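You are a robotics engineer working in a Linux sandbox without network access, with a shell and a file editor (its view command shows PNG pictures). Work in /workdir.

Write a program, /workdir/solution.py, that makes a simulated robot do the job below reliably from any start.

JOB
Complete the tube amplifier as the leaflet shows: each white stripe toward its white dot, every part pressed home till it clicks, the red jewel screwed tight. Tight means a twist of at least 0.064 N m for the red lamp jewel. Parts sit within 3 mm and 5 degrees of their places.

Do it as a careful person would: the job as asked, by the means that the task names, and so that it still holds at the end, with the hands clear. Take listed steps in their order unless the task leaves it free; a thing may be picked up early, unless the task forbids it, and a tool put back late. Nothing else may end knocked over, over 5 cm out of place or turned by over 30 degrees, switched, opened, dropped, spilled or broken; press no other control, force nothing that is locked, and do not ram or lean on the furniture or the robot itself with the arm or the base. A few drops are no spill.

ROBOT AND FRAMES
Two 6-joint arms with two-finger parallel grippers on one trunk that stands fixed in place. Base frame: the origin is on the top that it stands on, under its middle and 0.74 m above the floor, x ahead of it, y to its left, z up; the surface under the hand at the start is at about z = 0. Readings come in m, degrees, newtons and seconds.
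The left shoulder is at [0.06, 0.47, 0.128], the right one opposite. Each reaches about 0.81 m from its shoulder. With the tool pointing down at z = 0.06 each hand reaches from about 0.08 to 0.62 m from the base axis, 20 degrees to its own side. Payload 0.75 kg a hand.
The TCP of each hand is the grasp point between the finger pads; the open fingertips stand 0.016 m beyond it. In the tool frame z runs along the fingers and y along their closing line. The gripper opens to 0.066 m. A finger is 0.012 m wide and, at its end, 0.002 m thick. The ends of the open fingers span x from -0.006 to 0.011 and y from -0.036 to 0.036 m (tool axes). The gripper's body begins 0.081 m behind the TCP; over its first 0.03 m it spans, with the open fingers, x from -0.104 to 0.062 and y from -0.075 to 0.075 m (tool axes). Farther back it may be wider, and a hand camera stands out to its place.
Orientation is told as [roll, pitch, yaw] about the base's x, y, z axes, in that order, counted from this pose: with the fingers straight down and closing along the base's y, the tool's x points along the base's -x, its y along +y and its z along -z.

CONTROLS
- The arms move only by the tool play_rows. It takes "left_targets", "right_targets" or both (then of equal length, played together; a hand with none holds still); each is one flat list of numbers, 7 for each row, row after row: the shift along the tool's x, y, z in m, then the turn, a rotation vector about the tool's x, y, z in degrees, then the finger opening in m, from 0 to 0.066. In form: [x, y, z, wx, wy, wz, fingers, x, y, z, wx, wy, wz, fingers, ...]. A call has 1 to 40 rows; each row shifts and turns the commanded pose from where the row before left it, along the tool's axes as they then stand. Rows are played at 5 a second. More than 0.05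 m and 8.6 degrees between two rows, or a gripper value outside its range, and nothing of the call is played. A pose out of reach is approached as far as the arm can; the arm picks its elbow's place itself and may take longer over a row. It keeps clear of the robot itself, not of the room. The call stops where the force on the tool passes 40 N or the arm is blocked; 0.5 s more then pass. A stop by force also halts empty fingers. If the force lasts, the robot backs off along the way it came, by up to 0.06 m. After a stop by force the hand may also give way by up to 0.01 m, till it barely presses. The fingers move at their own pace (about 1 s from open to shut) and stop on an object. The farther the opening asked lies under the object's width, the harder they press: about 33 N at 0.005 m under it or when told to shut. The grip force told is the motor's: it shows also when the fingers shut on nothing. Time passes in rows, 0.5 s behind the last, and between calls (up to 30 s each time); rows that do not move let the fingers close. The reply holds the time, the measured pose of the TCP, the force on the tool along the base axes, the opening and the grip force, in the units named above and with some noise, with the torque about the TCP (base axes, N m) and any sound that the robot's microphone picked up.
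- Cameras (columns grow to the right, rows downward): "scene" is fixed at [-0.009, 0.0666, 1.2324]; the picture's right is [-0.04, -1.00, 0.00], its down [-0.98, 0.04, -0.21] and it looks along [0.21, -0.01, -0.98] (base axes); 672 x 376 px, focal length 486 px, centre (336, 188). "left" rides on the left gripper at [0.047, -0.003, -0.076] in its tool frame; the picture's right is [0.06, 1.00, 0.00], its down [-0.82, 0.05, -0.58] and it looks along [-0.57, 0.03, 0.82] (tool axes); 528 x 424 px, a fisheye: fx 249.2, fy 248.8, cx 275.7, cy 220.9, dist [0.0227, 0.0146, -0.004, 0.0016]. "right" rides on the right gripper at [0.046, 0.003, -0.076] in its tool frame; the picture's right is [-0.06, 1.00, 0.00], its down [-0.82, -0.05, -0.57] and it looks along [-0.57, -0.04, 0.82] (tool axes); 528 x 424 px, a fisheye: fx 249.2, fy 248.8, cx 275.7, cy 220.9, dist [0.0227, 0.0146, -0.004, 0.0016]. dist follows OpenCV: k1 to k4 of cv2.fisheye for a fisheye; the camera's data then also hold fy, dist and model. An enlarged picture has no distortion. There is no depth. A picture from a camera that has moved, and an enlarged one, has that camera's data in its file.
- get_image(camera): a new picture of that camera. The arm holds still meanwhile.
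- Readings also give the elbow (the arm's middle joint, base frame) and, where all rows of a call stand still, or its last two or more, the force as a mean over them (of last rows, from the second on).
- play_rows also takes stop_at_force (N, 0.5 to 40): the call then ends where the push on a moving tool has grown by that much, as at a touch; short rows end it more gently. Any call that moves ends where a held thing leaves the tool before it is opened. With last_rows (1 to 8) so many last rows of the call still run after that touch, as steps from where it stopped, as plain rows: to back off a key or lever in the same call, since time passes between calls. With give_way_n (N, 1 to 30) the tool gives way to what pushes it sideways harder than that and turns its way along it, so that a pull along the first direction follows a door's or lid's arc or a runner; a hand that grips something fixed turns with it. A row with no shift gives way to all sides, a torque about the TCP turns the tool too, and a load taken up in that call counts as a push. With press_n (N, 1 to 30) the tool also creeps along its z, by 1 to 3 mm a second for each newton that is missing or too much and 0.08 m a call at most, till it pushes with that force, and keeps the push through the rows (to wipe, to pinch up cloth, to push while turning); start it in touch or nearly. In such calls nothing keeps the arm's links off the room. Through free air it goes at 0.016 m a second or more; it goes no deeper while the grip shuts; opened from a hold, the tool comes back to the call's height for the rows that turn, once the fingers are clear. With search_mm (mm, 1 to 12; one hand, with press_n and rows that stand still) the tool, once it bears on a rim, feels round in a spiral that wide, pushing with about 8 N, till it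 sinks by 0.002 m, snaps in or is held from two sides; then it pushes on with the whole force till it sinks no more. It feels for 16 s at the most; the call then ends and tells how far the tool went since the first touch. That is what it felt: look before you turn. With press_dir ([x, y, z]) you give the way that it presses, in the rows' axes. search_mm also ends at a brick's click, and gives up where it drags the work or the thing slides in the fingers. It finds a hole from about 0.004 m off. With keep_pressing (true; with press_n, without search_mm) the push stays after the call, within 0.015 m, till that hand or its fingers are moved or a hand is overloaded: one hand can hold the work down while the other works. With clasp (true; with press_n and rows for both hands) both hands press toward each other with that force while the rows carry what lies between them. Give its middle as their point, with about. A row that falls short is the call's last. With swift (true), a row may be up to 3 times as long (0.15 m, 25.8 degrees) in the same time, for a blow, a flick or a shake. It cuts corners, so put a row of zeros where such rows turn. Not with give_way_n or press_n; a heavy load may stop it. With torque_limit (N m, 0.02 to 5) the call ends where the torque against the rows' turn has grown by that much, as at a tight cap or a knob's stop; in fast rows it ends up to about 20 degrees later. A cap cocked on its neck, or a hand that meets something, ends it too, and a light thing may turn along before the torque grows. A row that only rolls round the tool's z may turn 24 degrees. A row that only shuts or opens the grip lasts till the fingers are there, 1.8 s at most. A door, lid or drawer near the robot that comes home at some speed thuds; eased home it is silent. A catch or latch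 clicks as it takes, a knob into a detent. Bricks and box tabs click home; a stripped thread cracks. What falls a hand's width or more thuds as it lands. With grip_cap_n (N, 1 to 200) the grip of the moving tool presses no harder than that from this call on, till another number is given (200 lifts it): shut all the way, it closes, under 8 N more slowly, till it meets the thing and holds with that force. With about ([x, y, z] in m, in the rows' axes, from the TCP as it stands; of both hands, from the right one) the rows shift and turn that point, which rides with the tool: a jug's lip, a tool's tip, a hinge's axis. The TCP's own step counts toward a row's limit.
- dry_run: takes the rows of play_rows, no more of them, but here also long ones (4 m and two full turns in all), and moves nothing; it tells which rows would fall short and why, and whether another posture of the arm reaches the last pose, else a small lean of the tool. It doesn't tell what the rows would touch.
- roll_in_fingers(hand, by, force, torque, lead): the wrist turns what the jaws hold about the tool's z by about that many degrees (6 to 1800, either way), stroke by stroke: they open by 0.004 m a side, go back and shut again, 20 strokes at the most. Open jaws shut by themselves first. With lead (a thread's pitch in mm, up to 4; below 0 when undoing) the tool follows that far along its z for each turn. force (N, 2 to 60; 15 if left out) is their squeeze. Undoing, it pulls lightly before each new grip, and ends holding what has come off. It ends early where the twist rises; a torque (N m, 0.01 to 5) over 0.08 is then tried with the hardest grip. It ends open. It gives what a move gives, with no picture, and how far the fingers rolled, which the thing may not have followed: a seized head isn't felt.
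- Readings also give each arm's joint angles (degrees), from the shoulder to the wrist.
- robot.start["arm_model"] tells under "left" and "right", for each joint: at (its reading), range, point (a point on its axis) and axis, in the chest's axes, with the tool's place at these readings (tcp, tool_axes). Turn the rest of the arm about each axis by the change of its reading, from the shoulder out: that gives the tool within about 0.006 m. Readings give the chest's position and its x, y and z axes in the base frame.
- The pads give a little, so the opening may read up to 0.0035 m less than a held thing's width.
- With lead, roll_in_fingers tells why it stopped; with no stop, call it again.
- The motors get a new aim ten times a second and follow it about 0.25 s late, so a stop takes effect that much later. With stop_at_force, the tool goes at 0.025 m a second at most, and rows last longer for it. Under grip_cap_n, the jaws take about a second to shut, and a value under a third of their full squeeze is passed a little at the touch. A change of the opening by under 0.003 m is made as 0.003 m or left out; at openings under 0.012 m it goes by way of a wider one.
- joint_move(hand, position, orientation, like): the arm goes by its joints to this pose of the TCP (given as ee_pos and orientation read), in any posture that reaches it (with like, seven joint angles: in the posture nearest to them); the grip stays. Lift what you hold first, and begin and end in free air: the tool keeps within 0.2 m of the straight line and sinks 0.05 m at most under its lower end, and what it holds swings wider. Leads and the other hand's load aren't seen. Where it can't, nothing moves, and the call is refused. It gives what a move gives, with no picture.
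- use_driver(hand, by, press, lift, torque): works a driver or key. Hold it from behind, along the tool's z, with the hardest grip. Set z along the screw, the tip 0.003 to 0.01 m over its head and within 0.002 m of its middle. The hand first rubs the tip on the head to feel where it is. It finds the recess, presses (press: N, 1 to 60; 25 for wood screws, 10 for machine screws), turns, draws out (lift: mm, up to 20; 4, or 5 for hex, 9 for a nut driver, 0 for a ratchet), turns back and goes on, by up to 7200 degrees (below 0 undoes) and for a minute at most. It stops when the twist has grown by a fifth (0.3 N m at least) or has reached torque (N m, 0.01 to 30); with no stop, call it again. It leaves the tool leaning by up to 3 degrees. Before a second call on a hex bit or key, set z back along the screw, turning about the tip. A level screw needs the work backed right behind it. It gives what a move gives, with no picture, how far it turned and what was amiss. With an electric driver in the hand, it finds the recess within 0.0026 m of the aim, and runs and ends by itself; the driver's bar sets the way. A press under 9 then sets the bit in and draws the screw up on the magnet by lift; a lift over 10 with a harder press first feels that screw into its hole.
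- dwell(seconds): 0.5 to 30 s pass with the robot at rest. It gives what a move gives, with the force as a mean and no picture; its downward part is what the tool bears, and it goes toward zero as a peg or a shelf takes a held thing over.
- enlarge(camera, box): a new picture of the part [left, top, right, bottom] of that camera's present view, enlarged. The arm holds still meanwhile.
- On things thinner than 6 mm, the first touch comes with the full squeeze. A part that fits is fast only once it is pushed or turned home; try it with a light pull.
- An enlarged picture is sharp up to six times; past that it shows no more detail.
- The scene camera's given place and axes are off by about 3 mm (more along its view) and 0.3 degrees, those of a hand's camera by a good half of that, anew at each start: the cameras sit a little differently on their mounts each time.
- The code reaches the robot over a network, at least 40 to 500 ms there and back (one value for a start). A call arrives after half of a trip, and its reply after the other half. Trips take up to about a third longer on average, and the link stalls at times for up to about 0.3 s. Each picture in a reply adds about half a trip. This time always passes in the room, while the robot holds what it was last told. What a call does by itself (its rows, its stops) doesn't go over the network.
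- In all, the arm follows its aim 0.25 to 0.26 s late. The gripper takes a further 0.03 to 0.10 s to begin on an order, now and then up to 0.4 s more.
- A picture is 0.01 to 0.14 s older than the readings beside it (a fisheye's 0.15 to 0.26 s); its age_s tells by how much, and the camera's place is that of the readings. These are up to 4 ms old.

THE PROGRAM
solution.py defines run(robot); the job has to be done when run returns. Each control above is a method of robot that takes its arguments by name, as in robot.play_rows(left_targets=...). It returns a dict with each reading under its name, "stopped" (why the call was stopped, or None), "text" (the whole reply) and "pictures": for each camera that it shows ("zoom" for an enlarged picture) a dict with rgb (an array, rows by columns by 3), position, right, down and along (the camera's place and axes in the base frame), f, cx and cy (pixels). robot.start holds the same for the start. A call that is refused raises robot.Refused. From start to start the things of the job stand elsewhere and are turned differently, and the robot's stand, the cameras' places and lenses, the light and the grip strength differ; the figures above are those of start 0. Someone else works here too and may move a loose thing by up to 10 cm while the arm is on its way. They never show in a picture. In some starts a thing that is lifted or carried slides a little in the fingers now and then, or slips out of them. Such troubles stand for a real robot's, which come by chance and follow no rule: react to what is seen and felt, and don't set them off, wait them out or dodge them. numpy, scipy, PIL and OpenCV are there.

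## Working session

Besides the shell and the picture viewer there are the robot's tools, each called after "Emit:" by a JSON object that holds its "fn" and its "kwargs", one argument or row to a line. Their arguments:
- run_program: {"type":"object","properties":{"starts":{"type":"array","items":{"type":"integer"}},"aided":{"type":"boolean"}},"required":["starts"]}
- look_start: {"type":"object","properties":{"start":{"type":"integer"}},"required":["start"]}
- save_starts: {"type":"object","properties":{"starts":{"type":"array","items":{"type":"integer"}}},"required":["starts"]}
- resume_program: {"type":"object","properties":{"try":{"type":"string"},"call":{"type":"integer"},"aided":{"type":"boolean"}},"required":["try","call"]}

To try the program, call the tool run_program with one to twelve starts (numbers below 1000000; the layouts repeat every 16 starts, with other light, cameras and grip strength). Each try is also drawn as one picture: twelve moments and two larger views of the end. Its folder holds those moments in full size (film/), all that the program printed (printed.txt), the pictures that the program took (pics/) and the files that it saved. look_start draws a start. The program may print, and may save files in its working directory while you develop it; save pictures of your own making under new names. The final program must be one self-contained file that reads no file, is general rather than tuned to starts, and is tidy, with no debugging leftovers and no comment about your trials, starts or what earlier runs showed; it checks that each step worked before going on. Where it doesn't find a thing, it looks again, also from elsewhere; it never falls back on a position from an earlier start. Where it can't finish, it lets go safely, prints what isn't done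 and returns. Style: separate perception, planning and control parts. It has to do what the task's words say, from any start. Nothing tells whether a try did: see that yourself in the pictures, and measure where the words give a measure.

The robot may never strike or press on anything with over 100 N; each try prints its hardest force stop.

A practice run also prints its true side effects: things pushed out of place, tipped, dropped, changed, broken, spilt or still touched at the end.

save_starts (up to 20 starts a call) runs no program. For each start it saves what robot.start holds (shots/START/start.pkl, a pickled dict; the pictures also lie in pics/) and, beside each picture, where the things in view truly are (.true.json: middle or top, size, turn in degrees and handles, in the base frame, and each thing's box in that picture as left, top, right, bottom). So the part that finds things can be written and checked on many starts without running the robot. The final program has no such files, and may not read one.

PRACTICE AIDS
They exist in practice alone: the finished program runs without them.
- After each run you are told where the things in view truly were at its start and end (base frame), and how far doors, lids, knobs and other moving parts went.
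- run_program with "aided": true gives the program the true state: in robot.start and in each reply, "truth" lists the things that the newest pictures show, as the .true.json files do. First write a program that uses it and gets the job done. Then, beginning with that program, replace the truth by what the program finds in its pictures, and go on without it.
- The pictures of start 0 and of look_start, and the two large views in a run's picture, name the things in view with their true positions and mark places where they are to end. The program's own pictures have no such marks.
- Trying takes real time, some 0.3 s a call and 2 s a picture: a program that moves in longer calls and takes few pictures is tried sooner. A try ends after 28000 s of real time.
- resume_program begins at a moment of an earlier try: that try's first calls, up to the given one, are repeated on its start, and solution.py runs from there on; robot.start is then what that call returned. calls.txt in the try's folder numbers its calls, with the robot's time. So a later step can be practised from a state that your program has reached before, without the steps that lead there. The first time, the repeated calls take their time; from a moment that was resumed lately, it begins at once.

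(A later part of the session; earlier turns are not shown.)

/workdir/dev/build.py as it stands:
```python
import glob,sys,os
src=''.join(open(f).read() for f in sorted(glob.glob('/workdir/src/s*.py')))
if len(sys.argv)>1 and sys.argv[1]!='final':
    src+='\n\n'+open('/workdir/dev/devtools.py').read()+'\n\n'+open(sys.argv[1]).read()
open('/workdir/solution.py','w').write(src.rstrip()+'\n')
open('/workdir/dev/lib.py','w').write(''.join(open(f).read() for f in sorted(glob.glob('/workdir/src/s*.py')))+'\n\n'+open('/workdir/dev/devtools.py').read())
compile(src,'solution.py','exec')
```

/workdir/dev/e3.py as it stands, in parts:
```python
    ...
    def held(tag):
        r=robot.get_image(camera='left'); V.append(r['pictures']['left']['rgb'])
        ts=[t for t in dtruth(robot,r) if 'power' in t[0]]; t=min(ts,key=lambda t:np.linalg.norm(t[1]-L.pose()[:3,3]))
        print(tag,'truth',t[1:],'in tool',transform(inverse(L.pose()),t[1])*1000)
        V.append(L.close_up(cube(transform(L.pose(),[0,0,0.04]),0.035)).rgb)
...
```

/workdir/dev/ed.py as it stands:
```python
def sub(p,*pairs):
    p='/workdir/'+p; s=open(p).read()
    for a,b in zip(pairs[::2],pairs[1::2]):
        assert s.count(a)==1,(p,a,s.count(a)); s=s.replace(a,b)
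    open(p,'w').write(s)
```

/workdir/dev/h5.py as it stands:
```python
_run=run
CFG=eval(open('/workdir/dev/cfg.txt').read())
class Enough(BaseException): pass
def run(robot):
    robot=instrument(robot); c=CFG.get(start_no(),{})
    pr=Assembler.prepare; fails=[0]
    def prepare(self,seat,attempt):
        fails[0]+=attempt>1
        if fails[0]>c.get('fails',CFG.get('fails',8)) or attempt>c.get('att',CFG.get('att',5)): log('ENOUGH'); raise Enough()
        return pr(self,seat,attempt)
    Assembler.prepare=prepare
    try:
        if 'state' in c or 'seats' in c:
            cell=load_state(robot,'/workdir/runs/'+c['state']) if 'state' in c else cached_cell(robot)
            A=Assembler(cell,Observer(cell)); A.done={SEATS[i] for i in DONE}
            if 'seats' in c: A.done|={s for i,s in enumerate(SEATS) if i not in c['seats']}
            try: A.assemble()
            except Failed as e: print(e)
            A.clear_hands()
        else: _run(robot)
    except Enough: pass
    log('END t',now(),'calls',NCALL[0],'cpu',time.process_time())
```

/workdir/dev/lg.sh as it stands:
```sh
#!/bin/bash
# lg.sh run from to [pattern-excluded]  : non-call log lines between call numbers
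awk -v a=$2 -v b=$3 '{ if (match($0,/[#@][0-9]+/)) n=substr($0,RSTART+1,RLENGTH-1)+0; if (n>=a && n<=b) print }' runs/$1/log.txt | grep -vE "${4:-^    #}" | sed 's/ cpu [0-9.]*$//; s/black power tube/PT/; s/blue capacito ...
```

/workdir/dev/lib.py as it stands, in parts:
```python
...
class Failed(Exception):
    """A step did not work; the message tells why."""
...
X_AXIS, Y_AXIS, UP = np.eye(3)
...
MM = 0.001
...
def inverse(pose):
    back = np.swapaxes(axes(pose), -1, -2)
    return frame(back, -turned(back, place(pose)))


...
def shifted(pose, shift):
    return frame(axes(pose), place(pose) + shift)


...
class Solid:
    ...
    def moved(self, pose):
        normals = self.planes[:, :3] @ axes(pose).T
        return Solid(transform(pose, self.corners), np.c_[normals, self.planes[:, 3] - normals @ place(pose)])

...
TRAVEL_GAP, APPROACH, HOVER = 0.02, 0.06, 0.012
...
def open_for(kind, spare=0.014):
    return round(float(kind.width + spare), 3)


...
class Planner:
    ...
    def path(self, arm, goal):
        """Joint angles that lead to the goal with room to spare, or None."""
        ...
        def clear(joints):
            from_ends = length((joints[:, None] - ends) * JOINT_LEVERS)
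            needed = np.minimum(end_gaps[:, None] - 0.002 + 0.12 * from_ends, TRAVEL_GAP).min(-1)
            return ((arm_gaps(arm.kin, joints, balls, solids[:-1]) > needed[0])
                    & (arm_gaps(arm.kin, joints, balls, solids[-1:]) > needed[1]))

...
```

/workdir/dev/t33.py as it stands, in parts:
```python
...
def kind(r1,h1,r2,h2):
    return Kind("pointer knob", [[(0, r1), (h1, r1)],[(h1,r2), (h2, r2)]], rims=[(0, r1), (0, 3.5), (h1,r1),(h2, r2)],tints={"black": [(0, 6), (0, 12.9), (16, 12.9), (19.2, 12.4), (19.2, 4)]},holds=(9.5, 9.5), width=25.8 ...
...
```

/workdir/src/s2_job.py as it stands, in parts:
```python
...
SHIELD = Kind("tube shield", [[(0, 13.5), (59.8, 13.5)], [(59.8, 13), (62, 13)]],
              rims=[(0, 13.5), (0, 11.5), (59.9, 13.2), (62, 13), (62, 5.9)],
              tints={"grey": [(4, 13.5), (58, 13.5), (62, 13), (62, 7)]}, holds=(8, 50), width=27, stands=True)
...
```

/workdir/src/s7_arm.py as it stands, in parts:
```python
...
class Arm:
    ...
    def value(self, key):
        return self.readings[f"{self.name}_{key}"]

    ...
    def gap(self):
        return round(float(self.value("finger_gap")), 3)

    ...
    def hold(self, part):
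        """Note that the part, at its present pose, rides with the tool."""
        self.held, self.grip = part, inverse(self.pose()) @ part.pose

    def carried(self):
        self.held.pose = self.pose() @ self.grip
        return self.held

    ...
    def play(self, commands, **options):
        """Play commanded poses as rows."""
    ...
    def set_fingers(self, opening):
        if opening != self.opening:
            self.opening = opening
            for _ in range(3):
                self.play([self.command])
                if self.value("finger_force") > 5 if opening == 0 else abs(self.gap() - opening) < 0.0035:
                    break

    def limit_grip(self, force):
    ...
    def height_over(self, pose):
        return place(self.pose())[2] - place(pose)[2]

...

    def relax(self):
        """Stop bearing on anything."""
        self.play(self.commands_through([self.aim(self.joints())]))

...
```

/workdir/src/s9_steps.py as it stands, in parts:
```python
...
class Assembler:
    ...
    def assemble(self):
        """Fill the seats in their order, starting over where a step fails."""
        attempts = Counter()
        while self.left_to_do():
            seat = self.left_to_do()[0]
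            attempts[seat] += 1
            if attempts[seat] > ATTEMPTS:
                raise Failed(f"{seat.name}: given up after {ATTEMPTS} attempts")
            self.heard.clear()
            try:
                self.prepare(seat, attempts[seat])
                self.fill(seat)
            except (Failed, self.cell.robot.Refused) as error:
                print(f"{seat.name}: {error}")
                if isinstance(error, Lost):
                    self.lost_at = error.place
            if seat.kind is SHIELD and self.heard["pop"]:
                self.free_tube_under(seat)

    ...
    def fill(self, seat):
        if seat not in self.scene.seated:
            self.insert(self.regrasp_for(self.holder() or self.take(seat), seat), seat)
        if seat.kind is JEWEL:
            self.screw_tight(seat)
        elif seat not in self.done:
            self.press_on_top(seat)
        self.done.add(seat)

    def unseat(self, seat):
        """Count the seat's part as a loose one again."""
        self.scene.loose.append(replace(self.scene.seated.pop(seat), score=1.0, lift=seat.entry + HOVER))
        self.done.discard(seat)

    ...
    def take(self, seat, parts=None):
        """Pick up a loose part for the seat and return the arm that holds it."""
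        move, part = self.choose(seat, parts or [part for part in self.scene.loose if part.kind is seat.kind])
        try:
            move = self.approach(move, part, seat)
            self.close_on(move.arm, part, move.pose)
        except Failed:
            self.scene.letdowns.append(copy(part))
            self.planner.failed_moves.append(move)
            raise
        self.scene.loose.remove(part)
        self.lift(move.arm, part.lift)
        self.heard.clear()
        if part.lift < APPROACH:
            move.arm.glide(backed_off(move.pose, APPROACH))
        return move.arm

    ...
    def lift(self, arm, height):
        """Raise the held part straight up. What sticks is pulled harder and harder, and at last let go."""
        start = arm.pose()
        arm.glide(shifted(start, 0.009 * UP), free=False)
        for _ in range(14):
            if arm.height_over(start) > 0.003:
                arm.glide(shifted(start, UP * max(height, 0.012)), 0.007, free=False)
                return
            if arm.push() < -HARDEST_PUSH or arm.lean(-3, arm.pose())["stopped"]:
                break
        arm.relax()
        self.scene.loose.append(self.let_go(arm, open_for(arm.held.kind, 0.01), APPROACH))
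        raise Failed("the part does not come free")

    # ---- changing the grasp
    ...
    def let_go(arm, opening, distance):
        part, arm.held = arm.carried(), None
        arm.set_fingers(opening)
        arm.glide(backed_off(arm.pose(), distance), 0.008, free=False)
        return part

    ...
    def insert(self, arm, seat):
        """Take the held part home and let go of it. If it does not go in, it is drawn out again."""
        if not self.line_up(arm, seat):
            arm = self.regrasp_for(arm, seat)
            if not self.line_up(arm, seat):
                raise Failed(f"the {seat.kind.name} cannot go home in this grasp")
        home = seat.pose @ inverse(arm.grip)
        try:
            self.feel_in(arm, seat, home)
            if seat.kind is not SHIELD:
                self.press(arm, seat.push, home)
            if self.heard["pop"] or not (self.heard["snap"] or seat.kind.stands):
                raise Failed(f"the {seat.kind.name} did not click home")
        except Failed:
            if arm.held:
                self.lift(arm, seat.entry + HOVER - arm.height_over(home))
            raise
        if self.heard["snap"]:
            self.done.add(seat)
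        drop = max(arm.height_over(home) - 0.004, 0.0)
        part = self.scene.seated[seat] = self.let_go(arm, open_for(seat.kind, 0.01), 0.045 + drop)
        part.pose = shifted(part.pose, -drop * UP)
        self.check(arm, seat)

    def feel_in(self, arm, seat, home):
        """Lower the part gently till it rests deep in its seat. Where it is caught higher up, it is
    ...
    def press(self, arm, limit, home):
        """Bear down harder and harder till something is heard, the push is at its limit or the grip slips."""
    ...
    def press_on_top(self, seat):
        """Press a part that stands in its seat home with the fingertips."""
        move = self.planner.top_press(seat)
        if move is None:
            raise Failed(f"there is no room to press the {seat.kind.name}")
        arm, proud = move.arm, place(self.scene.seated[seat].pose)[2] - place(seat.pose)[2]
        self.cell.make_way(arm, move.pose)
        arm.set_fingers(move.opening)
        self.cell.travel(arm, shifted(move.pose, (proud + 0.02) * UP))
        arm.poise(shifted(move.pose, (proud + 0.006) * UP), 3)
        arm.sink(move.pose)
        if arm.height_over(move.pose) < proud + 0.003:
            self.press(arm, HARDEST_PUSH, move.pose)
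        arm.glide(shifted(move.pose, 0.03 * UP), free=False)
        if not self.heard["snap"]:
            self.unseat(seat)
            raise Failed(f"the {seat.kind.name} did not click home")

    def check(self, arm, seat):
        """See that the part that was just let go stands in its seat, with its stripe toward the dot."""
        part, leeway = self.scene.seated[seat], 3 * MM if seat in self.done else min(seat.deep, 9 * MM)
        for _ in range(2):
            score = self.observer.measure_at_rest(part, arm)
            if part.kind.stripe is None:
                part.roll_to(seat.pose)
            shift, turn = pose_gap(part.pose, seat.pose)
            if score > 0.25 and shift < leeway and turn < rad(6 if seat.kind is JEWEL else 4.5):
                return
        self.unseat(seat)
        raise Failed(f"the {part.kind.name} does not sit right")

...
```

Emit:
{"fn": "run_program", "kwargs": {
  "starts": [1,2,5,4]
}}

```text
start 1: the program ran to its end; ended at 471 s after 301 calls; force stops 0; side effects: none; picture: runs/023_start1/film.png
truly, at the start (base frame, m): amplifier chassis middle [0.347, 0.13, 0.069], turned -90.0 degrees; small tube middle [0.154, -0.001, 0.01], turned 29.0 degrees; small tube middle [0.461, -0.264, 0.019], turned 165.0 degrees; small tube middle [0.176, -0.305, 0.01], turned -159.0 degrees; blue capacitor middle [0.145, 0.293, 0.016], turned -52.0 degrees; blue capacitor middle [0.383, 0.465, 0.025], turned 167.0 degrees; brown rectifier tube middle [0.46, 0.472, 0.026], turned -72.0 degrees; black power tube middle [0.335, 0.375, 0.058], turned -113.0 degrees; black power tube middle [0.51, 0.38, 0.015], turned 176.0 degrees; black power tube middle [0.404, 0.519, 0.024], turned -93.0 degrees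; black power tube middle [0.523, 0.142, 0.015], turned -177.0 degrees; tube shield middle [0.197, 0.064, 0.022], turned 139.0 degrees; tube shield middle [0.3, -0.185, 0.04], turned -78.0 degrees; tube shield middle [0.149, -0.262, 0.013], turned 94.0 degrees; pointer knob middle [0.131, -0.123, 0.01], turned -88.0 degrees; pointer knob middle [0.419, -0.155, 0.019], turned -22.0 degrees
truly, at the end (base frame, m): amplifier chassis middle [0.347, 0.13, 0.069], turned -90.0 degrees; small tube middle [0.154, -0.001, 0.01], turned 29.0 degrees; small tube middle [0.461, -0.264, 0.019], turned 165.0 degrees; small tube middle [0.176, -0.305, 0.01], turned -159.0 degrees; blue capacitor middle [0.417, 0.118, 0.092], turned 106.0 degrees; blue capacitor middle [0.417, 0.064, 0.092], turned -148.0 degrees; brown rectifier tube middle [0.343, -0.007, 0.111], turned -91.0 degrees; black power tube middle [0.343, 0.272, 0.104], turned -89.0 degrees; black power tube middle [0.51, 0.38, 0.015], turned 176.0 degrees; black power tube middle [0.404, 0.519, 0.024], turned -93.0 degrees; black power tube middle [0.523, 0.142, 0.015], turned -177.0 degrees; tube shield middle [0.197, 0.064, 0.022], turned 139.0 degrees; tube shield middle [0.3, -0.185, 0.04], turned -78.0 degrees; tube shield middle [0.149, -0.262, 0.013], turned 94.0 degrees; pointer knob middle [0.131, -0.123, 0.01], turned -88.0 degrees; pointer knob middle [0.419, -0.155, 0.019], turned -22.0 degrees

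start 2: the program ran to its end; ended at 726 s after 461 calls; force stops 0; side effects: none; picture: runs/023_start2/film.png
truly, at the start (base frame, m): amplifier chassis middle [0.347, 0.03, 0.069], turned -90.0 degrees; small tube middle [0.139, -0.239, 0.01], turned 180.0 degrees; small tube middle [0.264, -0.382, 0.019], turned -93.0 degrees; small tube middle [0.189, -0.422, 0.01], turned -85.0 degrees; blue capacitor middle [0.174, 0.138, 0.02], turned 127.0 degrees; blue capacitor middle [0.41, 0.42, 0.025], turned -3.0 degrees; brown rectifier tube middle [0.293, 0.396, 0.026], turned -178.0 degrees; black power tube middle [0.335, 0.275, 0.058], turned -113.0 degrees; black power tube middle [0.384, 0.348, 0.024], turned 7.0 degrees; black power tube middle [0.52, 0.216, 0.015], turned -46.0 degrees; black power tube middle [0.146, 0.326, 0.015], turned 108.0 degrees; tube shield middle [0.18, 0.037, 0.018], turned -30.0 degrees; tube shield middle [0.3, -0.285, 0.04], turned -78.0 degrees; tube shield middle [0.467, -0.358, 0.022], turned 133.0 degrees; pointer knob middle [0.146, -0.141, 0.01], turned 123.0 degrees; pointer knob middle [0.4, -0.279, 0.019], turned -78.0 degrees
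truly, at the end (base frame, m): amplifier chassis middle [0.347, 0.03, 0.069], turned -90.0 degrees; small tube middle [0.278, 0.124, 0.087], turned -88.0 degrees; small tube middle [0.278, 0.178, 0.087], turned -88.0 degrees; blue capacitor middle [0.173, 0.138, 0.02], turned 127.0 degrees; blue capacitor middle [0.41, 0.42, 0.025], turned -3.0 degrees; brown rectifier tube middle [0.293, 0.396, 0.026], turned -178.0 degrees; black power tube middle [0.335, 0.275, 0.058], turned -113.0 degrees; black power tube middle [0.384, 0.348, 0.024], turned 7.0 degrees; black power tube middle [0.52, 0.216, 0.015], turned -46.0 degrees; black power tube middle [0.146, 0.326, 0.015], turned 108.0 degrees; tube shield middle [0.278, 0.124, 0.088], turned -133.0 degrees; tube shield middle [0.278, 0.178, 0.088], turned 24.0 degrees; tube shield middle [0.278, 0.07, 0.088], turned -150.0 degrees; pointer knob middle [0.146, -0.141, 0.01], turned 123.0 degrees; pointer knob middle [0.4, -0.279, 0.019], turned -78.0 degrees; pointer knob middle [0.216, -0.379, 0.019], turned 65.0 degrees

start 5: the program ran to its end; ended at 945 s after 606 calls; force stops 0; side effects: none; picture: runs/023_start5/film.png
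truly, at the start (base frame, m): amplifier chassis middle [0.347, 0.03, 0.069], turned -90.0 degrees; small tube middle [0.261, -0.174, 0.019], turned 63.0 degrees; small tube middle [0.235, -0.447, 0.01], turned 145.0 degrees; small tube middle [0.293, -0.342, 0.019], turned 144.0 degrees; blue capacitor middle [0.119, 0.211, 0.016], turned -44.0 degrees; blue capacitor middle [0.422, 0.372, 0.025], turned 48.0 degrees; brown rectifier tube middle [0.263, 0.376, 0.027], turned -92.0 degrees; black power tube middle [0.335, 0.275, 0.058], turned -113.0 degrees; black power tube middle [0.508, 0.108, 0.02], turned 43.0 degrees; black power tube middle [0.137, 0.29, 0.015], turned -149.0 degrees; black power tube middle [0.527, 0.274, 0.015], turned 87.0 degrees; tube shield middle [0.122, -0.027, 0.013], turned 149.0 degrees; tube shield middle [0.3, -0.285, 0.04], turned -78.0 degrees; tube shield middle [0.454, -0.358, 0.022], turned -55.0 degrees; pointer knob middle [0.105, -0.11, 0.01], turned 113.0 degrees; pointer knob middle [0.404, -0.259, 0.019], turned 165.0 degrees
truly, at the end (base frame, m): amplifier chassis middle [0.347, 0.03, 0.069], turned -90.0 degrees; small tube middle [0.278, 0.178, 0.087], turned -90.0 degrees; small tube middle [0.278, 0.124, 0.087], turned -88.0 degrees; small tube middle [0.278, 0.07, 0.087], turned -89.0 degrees; blue capacitor middle [0.119, 0.211, 0.016], turned -44.0 degrees; blue capacitor middle [0.422, 0.372, 0.025], turned 48.0 degrees; brown rectifier tube middle [0.263, 0.376, 0.027], turned -92.0 degrees; black power tube middle [0.335, 0.275, 0.058], turned -113.0 degrees; black power tube middle [0.508, 0.108, 0.02], turned 47.0 degrees; black power tube middle [0.137, 0.29, 0.015], turned -149.0 degrees;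 black power tube middle [0.527, 0.274, 0.015], turned 87.0 degrees; tube shield middle [0.278, 0.07, 0.088], turned -104.0 degrees; tube shield middle [0.278, 0.178, 0.088], turned 80.0 degrees; tube shield middle [0.278, 0.124, 0.088], turned -172.0 degrees; pointer knob middle [0.105, -0.11, 0.01], turned 113.0 degrees; pointer knob middle [0.404, -0.259, 0.019], turned 165.0 degrees
small tube 1: the fingers did not get round the small tube
small tube 3: no small tube was seen where a hand can take it
small tube 3: the small tube did not click home

start 4: the program ran to its end; ended at 519 s after 323 calls; force stops 0; side effects: none; picture: runs/023_start4/film.png
truly, at the start (base frame, m): amplifier chassis middle [0.347, 0.13, 0.069], turned -90.0 degrees; small tube middle [0.197, 0.127, 0.019], turned 25.0 degrees; small tube middle [0.208, -0.343, 0.01], turned 7.0 degrees; small tube middle [0.466, -0.254, 0.019], turned 142.0 degrees; blue capacitor middle [0.231, 0.346, 0.025], turned 73.0 degrees; blue capacitor middle [0.459, 0.453, 0.025], turned 100.0 degrees; brown rectifier tube middle [0.517, 0.292, 0.017], turned -137.0 degrees; black power tube middle [0.335, 0.375, 0.058], turned -113.0 degrees; black power tube middle [0.527, 0.37, 0.015], turned -31.0 degrees; black power tube middle [0.409, 0.444, 0.024], turned 18.0 degrees; black power tube middle [0.56, 0.193, 0.015], turned -84.0 degrees; tube shield middle [0.155, -0.131, 0.013], turned 76.0 degrees; tube shield middle [0.3, -0.185, 0.04], turned -78.0 degrees; tube shield middle [0.319, -0.244, 0.022], turned -87.0 degrees; pointer knob middle [0.384, -0.135, 0.019], turned -61.0 degrees; pointer knob middle [0.152, -0.291, 0.01], turned 70.0 degrees
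truly, at the end (base frame, m): amplifier chassis middle [0.347, 0.13, 0.069], turned -90.0 degrees; small tube middle [0.278, 0.17, 0.087], turned -88.0 degrees; small tube middle [0.208, -0.343, 0.01], turned 7.0 degrees; small tube middle [0.466, -0.254, 0.019], turned 142.0 degrees; blue capacitor middle [0.417, 0.064, 0.092], turned -109.0 degrees; blue capacitor middle [0.417, 0.118, 0.092], turned 147.0 degrees; brown rectifier tube middle [0.517, 0.292, 0.017], turned -137.0 degrees; black power tube middle [0.335, 0.375, 0.058], turned -113.0 degrees; black power tube middle [0.527, 0.37, 0.015], turned -31.0 degrees; black power tube middle [0.408, 0.444, 0.024], turned 18.0 degrees; black power tube middle [0.56, 0.193, 0.015], turned -84.0 degrees; tube shield middle [0.155, -0.131, 0.013], turned 76.0 degrees; tube shield middle [0.278, 0.17, 0.088], turned -40.0 degrees; tube shield middle [0.319, -0.244, 0.022], turned -87.0 degrees; pointer knob middle [0.384, -0.135, 0.019], turned -61.0 degrees; pointer knob middle [0.152, -0.291, 0.01], turned 70.0 degrees
```

```bash
cd /workdir; cat > dev/ins.sh <<'E'
#!/bin/bash
# compact insertion log: last LEAN only
dev/lg.sh $1 ${2:-0} ${3:-99999} | awk '/LEAN/{l=$0;n++;next} {if(l!=""){print l " n" n; l="";n=0} print}' | grep -E "FILL|!!|SINK|LEAN|at_rest|END|SLIDE|SURVEY|FEEL|PUT_DOWN" | sed 's/ known.*//; s/ moved.* at / at /; s/ score / /; s/measure_at_rest/rest/' | cut -c1-150
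E
chmod +x dev/ins.sh; dev/ins.sh 023_start1; dev/ins.sh 023_start4;  dev/ins.sh 023_start5
```

```text
FILL@4 t8 0 CAP 1 attempt 1
FEEL_IN@63 t103 tilt 0.2 q[ 43.  30.  63.   5.  88. -41.]
  SINK from [0.4 0.3 13.5] to [1.0 -0.1 6.3] tcp [0.6 0.1 6.3] calls 2 [1.7, -1.2, 4.4] {}
  LEAN 4.0 [0.7 0.1 -0.3] [-0.0 -0.2 0.2] [2.9, -1.6, 27.9] [0.25, -0.05, -0.06] {'snap': 1} n7
  rest@90 CAP r=0.826 [0.79 0.77] at [70.6 -11.1 57.7] axis [0.0 0.1] roll 0.2
FILL@90 t132 1 CAP 2 attempt 1
FEEL_IN@150 t240 tilt 0.0 q[ 47.  40.  46.   4.  95. 113.]
  SINK from [-0.3 0.3 14.7] to [0.6 -0.3 7.9] tcp [0.1 0.2 7.8] calls 2 [3.8, -3.5, 5.0] {}
  LEAN 4.0 [0.3 0.1 -0.7] [-0.5 -0.5 -0.2] [-0.6, 1.9, 18.4] [-0.13, -0.21, 0.02] {'snap': 1} n6
  rest@174 CAP r=0.817 [0.76 0.78] at [71.0 -64.3 57.7] axis [-0.7 0.1] roll -0.2
FILL@174 t265 2 PT 1 attempt 1
FEEL_IN@212 t320 tilt 0.4 q[ 32.  -1. 104.   4.  78.  57.]
  SINK from [-0.4 -0.3 18.0] to [-0.4 0.8 1.0] tcp [-0.2 0.8 1.0] calls 3 [-0.2, -0.2, 2.8] {}
  LEAN 4.0 [0.3 1.1 -0.5] [-0.2 0.2 -0.2] [4.0, -3.1, 27.5] [0.1, 0.17, -0.01] {'snap': 1} n7
  rest@236 PT r=0.762 [0.71 0.71] at [-4.2 143.0 56.6] axis [0.4 0.3] roll -0.5
FILL@236 t348 6 RECT attempt 1
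FEEL_IN@282 t438 tilt 0.1 q[ 59.  43.  34.   1. 101. -47.]
  SINK from [-0.0 -0.1 16.5] to [0.5 1.0 1.2] tcp [-0.1 -0.4 1.2] calls 3 [4.5, 5.1, 6.3] {}
  LEAN 4.0 [-0.0 0.4 -0.4] [1.1 -0.5 -0.1] [3.0, 6.1, 20.9] [-0.35, 0.35, 0.04] {'snap': 1} n5
  rest@298 RECT r=0.752 [0.68 0.72] at [-4.0 -135.8 56.4] axis [0.1 0.0] roll -0.4
END t 471.1 calls 301
FILL@2 t2 0 CAP 1 attempt 1
FEEL_IN@56 t81 tilt 0.2 q[ 44.  31.  62.   1.  87. -23.]
  SINK from [-0.0 0.4 14.8] to [0.5 0.2 5.7] tcp [0.2 0.3 5.8] calls 2 [1.3, -0.9, 3.4] {}
  LEAN 4.0 [0.3 0.1 -0.6] [0.2 -0.1 -0.0] [4.0, -3.2, 22.1] [0.19, 0.13, -0.02] {'snap': 1} n5
  rest@81 CAP r=0.850 [0.81 0.79] at [70.6 -11.1 57.2] axis [-0.1 0.2] roll 0.1
FILL@81 t106 1 CAP 2 attempt 1
FEEL_IN@143 t228 tilt 0.2 q[ 48.  41.  44.   1.  95. 106.]
  SINK from [0.0 0.4 13.5] to [0.4 -0.8 5.2] tcp [0.4 -0.7 5.2] calls 2 [2.5, -2.4, 5.2] {}
  LEAN 4.0 [0.1 -0.5 -0.3] [0.1 0.0 -0.0] [3.5, -2.8, 18.4] [-0.02, 0.14, 0.06] {'snap': 1} n4
  rest@157 CAP r=0.831 [0.77 0.8 ] at [70.5 -64.9 57.5] axis [-0.4 -1.0] roll -0.0
FILL@157 t244 9 ST 3 attempt 1
FEEL_IN@232 t381 tilt 0.7 q[ 53.   5. 104.   1.  71.  31.]
  SINK from [0.4 0.2 10.8] to [0.8 -0.3 0.3] tcp [0.8 -0.2 0.3] calls 2 [0.2, -1.0, 5.5] {}
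  LEAN 4.0 [0.6 -0.1 -0.8] [-0.1 0.1 0.1] [0.8, -0.6, 17.3] [-0.03, 0.03, 0.0] {'snap': 1} n4
  rest@248 ST r=0.700 [0.66 0.61] at [-68.3 40.9 57.8] axis [0.1 0.1] roll -0.5
FILL@248 t398 12 SH 3 attempt 1
PUT_DOWN@259 t418 
FEEL_IN@285 t468 tilt 0.6 q[53.  2. 95.  1. 82. 48.]
  SINK from [0.3 0.1 62.0] to [0.3 -0.1 1.4] tcp [0.0 -0.1 1.5] calls 7 [1.3, -0.1, 4.3] {}
  rest@305 SH r=0.842 [0.83 0.73] at [-68.7 40.9 58.5] axis [0.2 -0.1] roll -0.0
  SINK from [0.2 0.2 6.8] to [0.4 -0.3 1.0] tcp [0.4 -0.3 1.0] calls 2 [-0.4, 0.9, 2.6] {}
  LEAN 4.0 [0.5 -0.2 -0.2] [0.1 -0.3 -0.4] [1.0, -0.7, 25.3] [-0.21, -0.03, -0.07] {'snap': 1} n6
END t 518.8 calls 323
FILL@4 t8 7 ST 1 attempt 1
!! close_on@16 Lost: the fingers did not get round the ST
FILL@16 t27 7 ST 1 attempt 2
SURVEY@16 t27 (array([[-0.2424,  0.2398],
FEEL_IN@91 t159 tilt 7.9 q[  57.   -0.  112.   -6.   62. -140.]
  SINK from [-0.5 -0.0 11.6] to [0.3 -0.2 1.9] tcp [0.3 0.0 1.9] calls 2 [-1.7, 0.0, 5.6] {}
  LEAN 4.0 [-0.1 -0.2 0.6] [-0.0 -0.1 -0.3] [-0.1, 1.3, 13.9] [-0.23, 0.02, -0.04] {'snap': 1} n3
  rest@110 ST r=0.649 [0.6  0.58] at [-69.0 148.6 59.2] axis [0.2 0.2] roll -0.6
FILL@110 t179 8 ST 2 attempt 1
FEEL_IN@154 t251 tilt 0.1 q[  59.   12.   95.   -1.   72. -109.]
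  SINK from [0.0 0.0 10.5] to [-0.0 0.2 1.1] tcp [-0.2 0.4 1.1] calls 2 [-0.9, 1.8, 6.0] {}
  LEAN 4.0 [0.1 -0.1 -0.1] [-0.1 -0.1 -0.1] [-0.1, 1.2, 17.3] [0.02, 0.1, 0.0] {'snap': 1} n3
  rest@171 ST r=0.701 [0.66 0.61] at [-68.7 95.0 59.2] axis [-0.2 -0.0] roll 1.5
FILL@171 t270 9 ST 3 attempt 1
SURVEY@171 t270 ()
!! take@296 Failed: no ST was seen where a hand can take it
FILL@296 t418 9 ST 3 attempt 2
FEEL_IN@335 t504 tilt 0.1 q[62. 21. 81. -1. 77. 55.]
  SINK from [0.2 0.3 11.5] to [0.4 -0.1 1.0] tcp [0.2 0.1 1.0] calls 2 [-0.4, 0.6, 4.3] {}
  LEAN 4.0 [0.2 0.3 -0.2] [0.0 -0.2 -0.1] [0.8, 1.0, 16.7] [-0.09, 0.18, -0.05] {'snap': 1} n4
!! insert@350 Failed: the ST did not click home
FILL@350 t522 9 ST 3 attempt 3
  SLIDE [0.1 -0.1 0.0] [0.0 0.0 -0.0]
  SLIDE [0.1 -0.1 0.0] [0.0 0.0 -0.0]
FEEL_IN@368 t559 tilt 0.2 q[62. 21. 81. -1. 77. 54.]
  SINK from [0.4 -0.1 10.4] to [-0.5 0.3 1.1] tcp [-0.5 0.3 1.1] calls 2 [-0.5, 2.1, 2.8] {}
  LEAN 4.0 [-0.1 -0.1 -0.2] [0.1 -0.1 -0.1] [2.9, -1.5, 16.8] [0.13, 0.14, -0.03] {'snap': 1} n4
  rest@384 ST r=0.731 [0.65 0.68] at [-68.6 40.8 58.8] axis [0.1 -0.0] roll 0.1
FILL@384 t578 10 SH 1 attempt 1
PUT_DOWN@397 t600 
FEEL_IN@424 t659 tilt 0.3 q[  54.    1.   98.   -1.   80. -148.]
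  SINK from [0.3 -0.2 62.4] to [-0.2 0.0 1.4] tcp [-0.1 0.1 1.4] calls 7 [-0.4, 0.4, 4.0] {}
  rest@442 SH r=0.782 [0.76 0.68] at [-69.4 148.6 58.8] axis [0.3 0.1] roll 0.2
  SINK from [0.3 -0.2 6.8] to [-0.2 -0.0 1.2] tcp [-0.3 -0.0 1.2] calls 2 [0.3, 1.7, 3.3] {}
  LEAN 4.0 [0.0 -0.1 -0.3] [-0.2 -0.1 -0.2] [2.0, -0.2, 26.1] [0.09, 0.01, -0.05] {'snap': 1} n6
FILL@457 t702 11 SH 2 attempt 1
FEEL_IN@496 t774 tilt 0.6 q[ 58.  10.  87.  -1.  83. 156.]
  SINK from [-0.1 -0.1 60.7] to [0.4 -0.7 1.8] tcp [0.1 -0.5 1.8] calls 7 [0.4, 0.2, 3.9] {}
  rest@514 SH r=0.728 [0.73 0.62] at [-69.1 94.4 59.1] axis [0.2 -0.1] roll -0.2
  SINK from [1.2 0.1 8.2] to [-0.0 0.2 0.9] tcp [-0.1 0.3 0.9] calls 2 [-0.1, 2.1, 2.9] {}
  LEAN 4.0 [0.2 -0.1 -0.4] [-0.1 -0.2 -0.1] [1.4, -0.7, 24.1] [0.0, 0.12, -0.03] {'snap': 1} n5
FILL@532 t818 12 SH 3 attempt 1
FEEL_IN@571 t890 tilt 0.3 q[  62.   19.   74.   -1.   87. -152.]
  SINK from [0.1 0.4 62.2] to [0.1 -0.4 1.5] tcp [0.1 -0.2 1.5] calls 6 [0.6, 0.6, 5.5] {}
  rest@588 SH r=0.827 [0.8  0.72] at [-68.9 40.6 58.7] axis [0.2 0.0] roll 0.0
  SINK from [0.1 0.0 8.4] to [-0.5 -0.7 1.1] tcp [-0.5 -0.7 1.1] calls 2 [-0.5, 1.8, 1.8] {}
  LEAN 4.0 [-0.3 -0.7 0.2] [-0.0 -0.2 -0.1] [-0.2, 2.3, 25.1] [-0.18, 0.01, -0.02] {'snap': 1} n6
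END t 945.2 calls 606
```

```bash
cd /workdir; dev/lg.sh 023_start5 4 17 XXXX 170; grep LISTED runs/023_start5/log.txt | cut -c1-700; dev/lg.sh 023_start5 17 60 | cut -c1-170;  dev/lg.sh 023_start5 343 350 XXXX 170
```

```text
    #4 t7.6 r play9 p[-46.7 -498.8 326.8] F[3.9, 0.2, 3.1] T[0.03, -0.04, -0.05] gap 66.0/0 
FILL@4 t8 7 ST 1 attempt 1
TAKE@4 t8 
    #5 t10.8 l play1 p[-48.3 439.6 324.1] F[0.2, 0.0, -1.5] T[-0.01, -0.04, 0.05] gap 37.0/0 
    #6 t14.4 l play14 p[-107.2 381.6 140.0] F[2.0, -0.6, 0.6] T[-0.03, 0.02, -0.02] gap 37.0/0 
    #7 t15.6 l dwel p[-107.3 381.9 139.5] F[2.6, 0.4, 1.8] T[-0.01, 0.08, -0.05] gap 37.0/0 
  confirm@8 ST r=True score [0.37] moved [1.6 -3.3 -0.1] turn [-0.1 0.3 0.0] at [-101.3 381.7 33.6] axis [-2.3 -3.7] roll 179.9 known 0 stripes ['-61:0.00']
CLOSE_ON@8 t16 left tilt 0 at [-104.1 381.6 78.6] q[ 23. -25. 144.  -6.  60. 136.]
    #9 t17.5 l play3 p[-106.6 379.1 111.7] F[0.4, 1.1, 0.8] T[0.04, 0.06, -0.07] gap 37.0/0 
    #10 t18.5 l play1 p[-105.4 379.6 115.3] F[0.8, 0.2, -2.4] T[-0.07, -0.06, -0.01] gap 37.0/0 
    #11 t19.4 l play1 p[-105.5 378.7 112.1] F[0.0, -1.5, 1.9] T[0.04, 0.08, 0.03] gap 37.0/0 
    #12 t21.0 l play4 p[-104.8 382.6 80.6] F[0.2, -0.9, 0.8] T[0.05, 0.02, 0.08] gap 37.0/0 
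    #13 t21.9 l play1 p[-104.7 382.5 76.4] F[1.3, 0.0, 2.1] T[0.01, 0.03, -0.07] gap 37.0/0 
    #14 t23.3 l play1 p[-105.1 382.3 75.7] F[1.9, -0.7, 1.5] T[0.06, 0.06, -0.07] gap 0.0/26 
    #15 t24.8 l play1 p[-105.3 382.1 75.6] F[-0.4, -0.7, -0.4] T[0.02, 0.01, -0.03] gap 37.0/0 
    #16 t26.8 l play6 p[-107.6 378.1 139.1] F[0.8, 0.8, -2.2] T[0.01, -0.06, 0.03] gap 37.0/0 
!! close_on@16 Lost: the fingers did not get round the ST
FILL@16 t27 7 ST 1 attempt 2
SURVEY@16 t27 (array([[-0.2424,  0.2398],
       [ 0.0376,  0.5198]]),)
    #17 t30.4 l play14 p[-44.9 439.0 320.5] F[-1.5, -0.5, -2.4] T[0.02, -0.06, 0.0] gap 37.0/0 
LISTED cpu 14 views 16 tubeb 0.71 [-12.2 245.7 57.3]; tubeb 0.70 [-210.0 261.3 15.7]; rectb 0.68 [-83.3 347.1 26.2]
LISTED cpu 56 views 60 capab 0.84 [74.6 342.7 24.7]; capab 0.83 [-228.2 181.8 15.7]; knobp 0.74 [-242.3 -139.0 9.4]; rectb 0.72 [-83.2 347.2 26.2]; shiet 0.72 [-224.1 -56.3 13.2]; tubeb 0.71 [160.6 78.8 19.0]; shiet 0.70 [-46.2 -314.5 40.0]; tubeb 0.69 [-12.1 246.0 58.1]; tubeb 0.68 [-209.6 261.2 15.7]; knobp 0.67 [58.0 -288.3 18.4]; tubeb 0.67 [180.2 244.9 15.7]; knobp 0.66 [-73.0 -415.8 18.0]; shiet 0.65 [107.9 -387.9 20.4]; jewer 0.60 [-7.0 -337.6 19.6]; tubes 0.54 [-53.3 -371.7 19.0]
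LISTED cpu 14 views 16 tubeb 0.71 [-12.2 245.7 57.3]; tubeb 0.70 [-210.0 261.3 15.7]; rectb 0.68 [-83.3 347.1 26.2]
TAKE@51 t75 
  confirm@55 ST r=True score [0.59] moved [-0.4 0.5 -0.0] turn [-0.0 -0.0 -0.3] at [-60.7 -215.1 19.0] axis [-51.3 25.5] roll -98.7 known 0 stripes ['-62:0.26']
CLOSE_ON@55 t95 right tilt 105 at [-73.5 -210.9 30.1] q[ 42.  10. 119.  24.  51.  53.]
    #343 t515.5 l play5 p[-65.0 39.9 104.8] F[-0.4, 0.6, 4.3] T[-0.03, -0.03, -0.04] gap 19.1/33 
  SINK from [0.2 0.3 11.5] to [0.4 -0.1 1.0] tcp [0.2 0.1 1.0] calls 2 [-0.4, 0.6, 4.3] {}
PRESS@343 t516 
    #344 t516.5 l play1 p[-65.1 40.0 104.7] F[-1.3, 1.4, 4.4] T[-0.08, -0.01, -0.03] gap 19.1/34 
  LEAN 4.0 [0.1 0.2 0.9] [-0.2 -0.2 -0.1] [-1.3, 1.4, 4.4] [-0.08, -0.01, -0.03] {}
    #345 t517.4 l play1 p[-65.1 39.9 104.6] F[1.2, -2.0, 12.6] T[0.15, 0.07, 0.01] gap 19.1/33 
  LEAN 4.0 [0.1 0.1 0.8] [-0.2 -0.2 -0.1] [1.2, -2.0, 12.6] [0.15, 0.07, 0.01] {}
    #346 t518.3 l play1 p[-65.2 39.9 104.5] F[0.1, -0.5, 13.9] T[-0.06, -0.01, -0.01] gap 19.1/33 
  LEAN 4.0 [-0.0 0.1 0.7] [-0.2 -0.1 -0.1] [0.1, -0.5, 13.9] [-0.06, -0.01, -0.01] {}
    #347 t519.4 l play1 p[-65.0 40.1 103.6] F[0.8, 1.0, 16.7] T[-0.09, 0.18, -0.05] gap 19.1/33 heard: snap
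  LEAN 4.0 [0.2 0.3 -0.2] [0.0 -0.2 -0.1] [0.8, 1.0, 16.7] [-0.09, 0.18, -0.05] {'snap': 1}
    #348 t520.3 l play1 p[-65.2 40.2 104.6] F[-2.7, 4.7, 4.9] T[-0.08, 0.02, -0.05] gap 19.1/34 heard: pop
LIFT@348 t520 
    #349 t521.3 l play1 p[-65.2 40.4 120.2] F[0.2, 0.0, -2.6] T[-0.01, -0.01, 0.0] gap 19.1/33 
    #350 t522.2 l play1 p[-65.3 40.8 129.1] F[0.1, -0.5, -2.6] T[-0.05, -0.04, 0.03] gap 19.1/33 
!! insert@350 Failed: the ST did not click home
FILL@350 t522 9 ST 3 attempt 3
FOLLOW_CHASSIS@350 t522 
```

```bash
cd /workdir; ls -l --time-style=full-iso runs/023_start5/st/ | awk '{print $7,$9}' | sort; ls -l --time-style=full-iso runs/023_start5/film.png | awk '{print $7}'; grep END runs/023*/log.txt; python3 - <<'E'
import sys; sys.path.insert(0,'dev')
from ed import sub
sub('src/s7_arm.py',
'''        if opening != self.opening:
            self.opening = opening
            for _ in range(3):
                self.play([self.command])
                if self.value("finger_force") > 5 if opening == 0 else abs(self.gap() - opening) < 0.0035:
                    break
''','''        self.opening = opening
        for _ in range(3):
            if self.value("finger_force") > 5 if opening == 0 else abs(self.gap() - opening) < 0.0035:
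                return
            self.play([self.command])
''',
'''    def relax(self):
        """Stop bearing on anything."""
''','''    def relax(self, opening):
        """Stop bearing on anything. The fingers go to the opening meanwhile, lest they pry what they hold."""
        self.opening = opening
''')
sub('src/s9_steps.py',
'''        arm.relax()
        self.scene.loose.append(self.let_go(arm, open_for(arm.held.kind, 0.01), APPROACH))
''','''        arm.relax(open_for(arm.held.kind, 0.01))
        self.scene.loose.append(self.let_go(arm, arm.opening, APPROACH))
''',
'''        home = seat.pose @ inverse(arm.grip)
        try:
            self.feel_in(arm, seat, home)
            if seat.kind is not SHIELD:
                self.press(arm, seat.push, home)
            if self.heard["pop"] or not (self.heard["snap"] or seat.kind.stands):
                raise Failed(f"the {seat.kind.name} did not click home")
        except Failed:
            if arm.held:
                self.lift(arm, seat.entry + HOVER - arm.height_over(home))
            raise
        if self.heard["snap"]:
            self.done.add(seat)
        drop = max(arm.height_over(home) - 0.004, 0.0)
        part = self.scene.seated[seat] = self.let_go(arm, open_for(seat.kind, 0.01), 0.045 + drop)
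        part.pose = shifted(part.pose, -drop * UP)
        self.check(arm, seat)
''','''        home, opening = seat.pose @ inverse(arm.grip), open_for(seat.kind, 0.01)
        try:
            self.feel_in(arm, seat, home)
            self.press(arm, seat.push, home)
            if not (self.heard["snap"] or seat.kind.stands and not self.heard["pop"]):
                raise Failed(f"the {seat.kind.name} did not click home")
        except Failed:
            if arm.held:
                arm.relax(0.0)
                self.lift(arm, seat.entry + HOVER - arm.height_over(home))
            raise
        fall = max(arm.height_over(home) - 0.004, 0.0)
        part = self.scene.seated[seat] = replace(arm.carried(), pose=shifted(arm.carried().pose, -fall * UP))
        if seat.push:
            arm.relax(opening)
        self.let_go(arm, opening, 0.045 + fall)
        self.check(arm, seat)
        if self.heard["pop"]:
            raise Failed(f"the {part.kind.name} came loose again")
''',
'''        elif seat not in self.done:
            self.press_on_top(seat)
''','''        elif not self.heard["snap"]:
            self.press_on_top(seat)
''',
'''                break
        arm.relax()

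''','''                break

''',
'''        if not self.heard["snap"]:
            self.unseat(seat)
            raise Failed(f"the {seat.kind.name} did not click home")
''','''        if not self.heard["snap"]:
            self.unseat(seat)
        if not self.heard["snap"] or self.heard["pop"]:
            raise Failed(f"the {seat.kind.name} did not click home")
''',
"3 * MM if seat in self.done else","3 * MM if self.heard[\"snap\"] else")
E
grep -n "def press" -A10 src/s9_steps.py | head -14
```

```text
 
13:06:28.027156789 4.pkl
13:06:47.898330741 16.pkl
13:10:36.277749940 110.pkl
13:12:55.948578626 171.pkl
13:16:36.180568736 296.pkl
13:18:49.033927924 350.pkl
13:20:14.520558931 384.pkl
13:22:51.968551860 457.pkl
13:26:10.527232239 532.pkl
00:00:00.000000000
runs/023_start1/log.txt:END t 471.1 calls 301 cpu 17.87306147
runs/023_start2/log.txt:END t 726.2 calls 461 cpu 34.777844221
runs/023_start4/log.txt:END t 518.8 calls 323 cpu 31.573619361
runs/023_start5/log.txt:END t 945.2 calls 606 cpu 104.069374292
300:    def press(self, arm, limit, home):
301-        """Bear down harder and harder till something is heard, the push is at its limit or the grip slips."""
302-        last = arm.pose()
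303-        for _ in range(14):
304-            if self.heard or arm.push() > limit - 1 or arm.height_over(home) < -0.004:
305-                break
306-            since, last = last, arm.pose()
307-            if arm.lean(np.clip(0.8 * (limit - arm.push()), 2, 4), since)["stopped"]:
308-                break
309-
310:    def press_on_top(self, seat):
311-        """Press a part that stands in its seat home with the fingertips."""
312-        move = self.planner.top_press(seat)
313-        if move is None:
```

```bash
cd /workdir; python3 - <<'E'
import sys; sys.path.insert(0,'dev')
from ed import sub
sub('src/s9_steps.py',
'''        self.heard.clear()
        if part.lift < APPROACH:''','''        if part.lift < APPROACH:''',
'''                self.fill(seat)
''','''                if not self.heard["pop"]:
                    self.fill(seat)
''')
sub('dev/h5.py',"'cpu',time.process_time())","'cpu',time.process_time(),'rss',__import__('resource').getrusage(0).ru_maxrss//1024)")
E
echo "{'fails':12,'att':6}" > dev/cfg.txt; python3 dev/build.py dev/h5.py; cp -r src src_ctx7a; free -m; df -h /workdir | tail -1
```

```text
               total        used        free      shared  buff/cache   available
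Mem:            3984         314        3746          13          95        3670
Swap:              0           0           0
/dev/vda        252G  6.5G   75G   8% /
```

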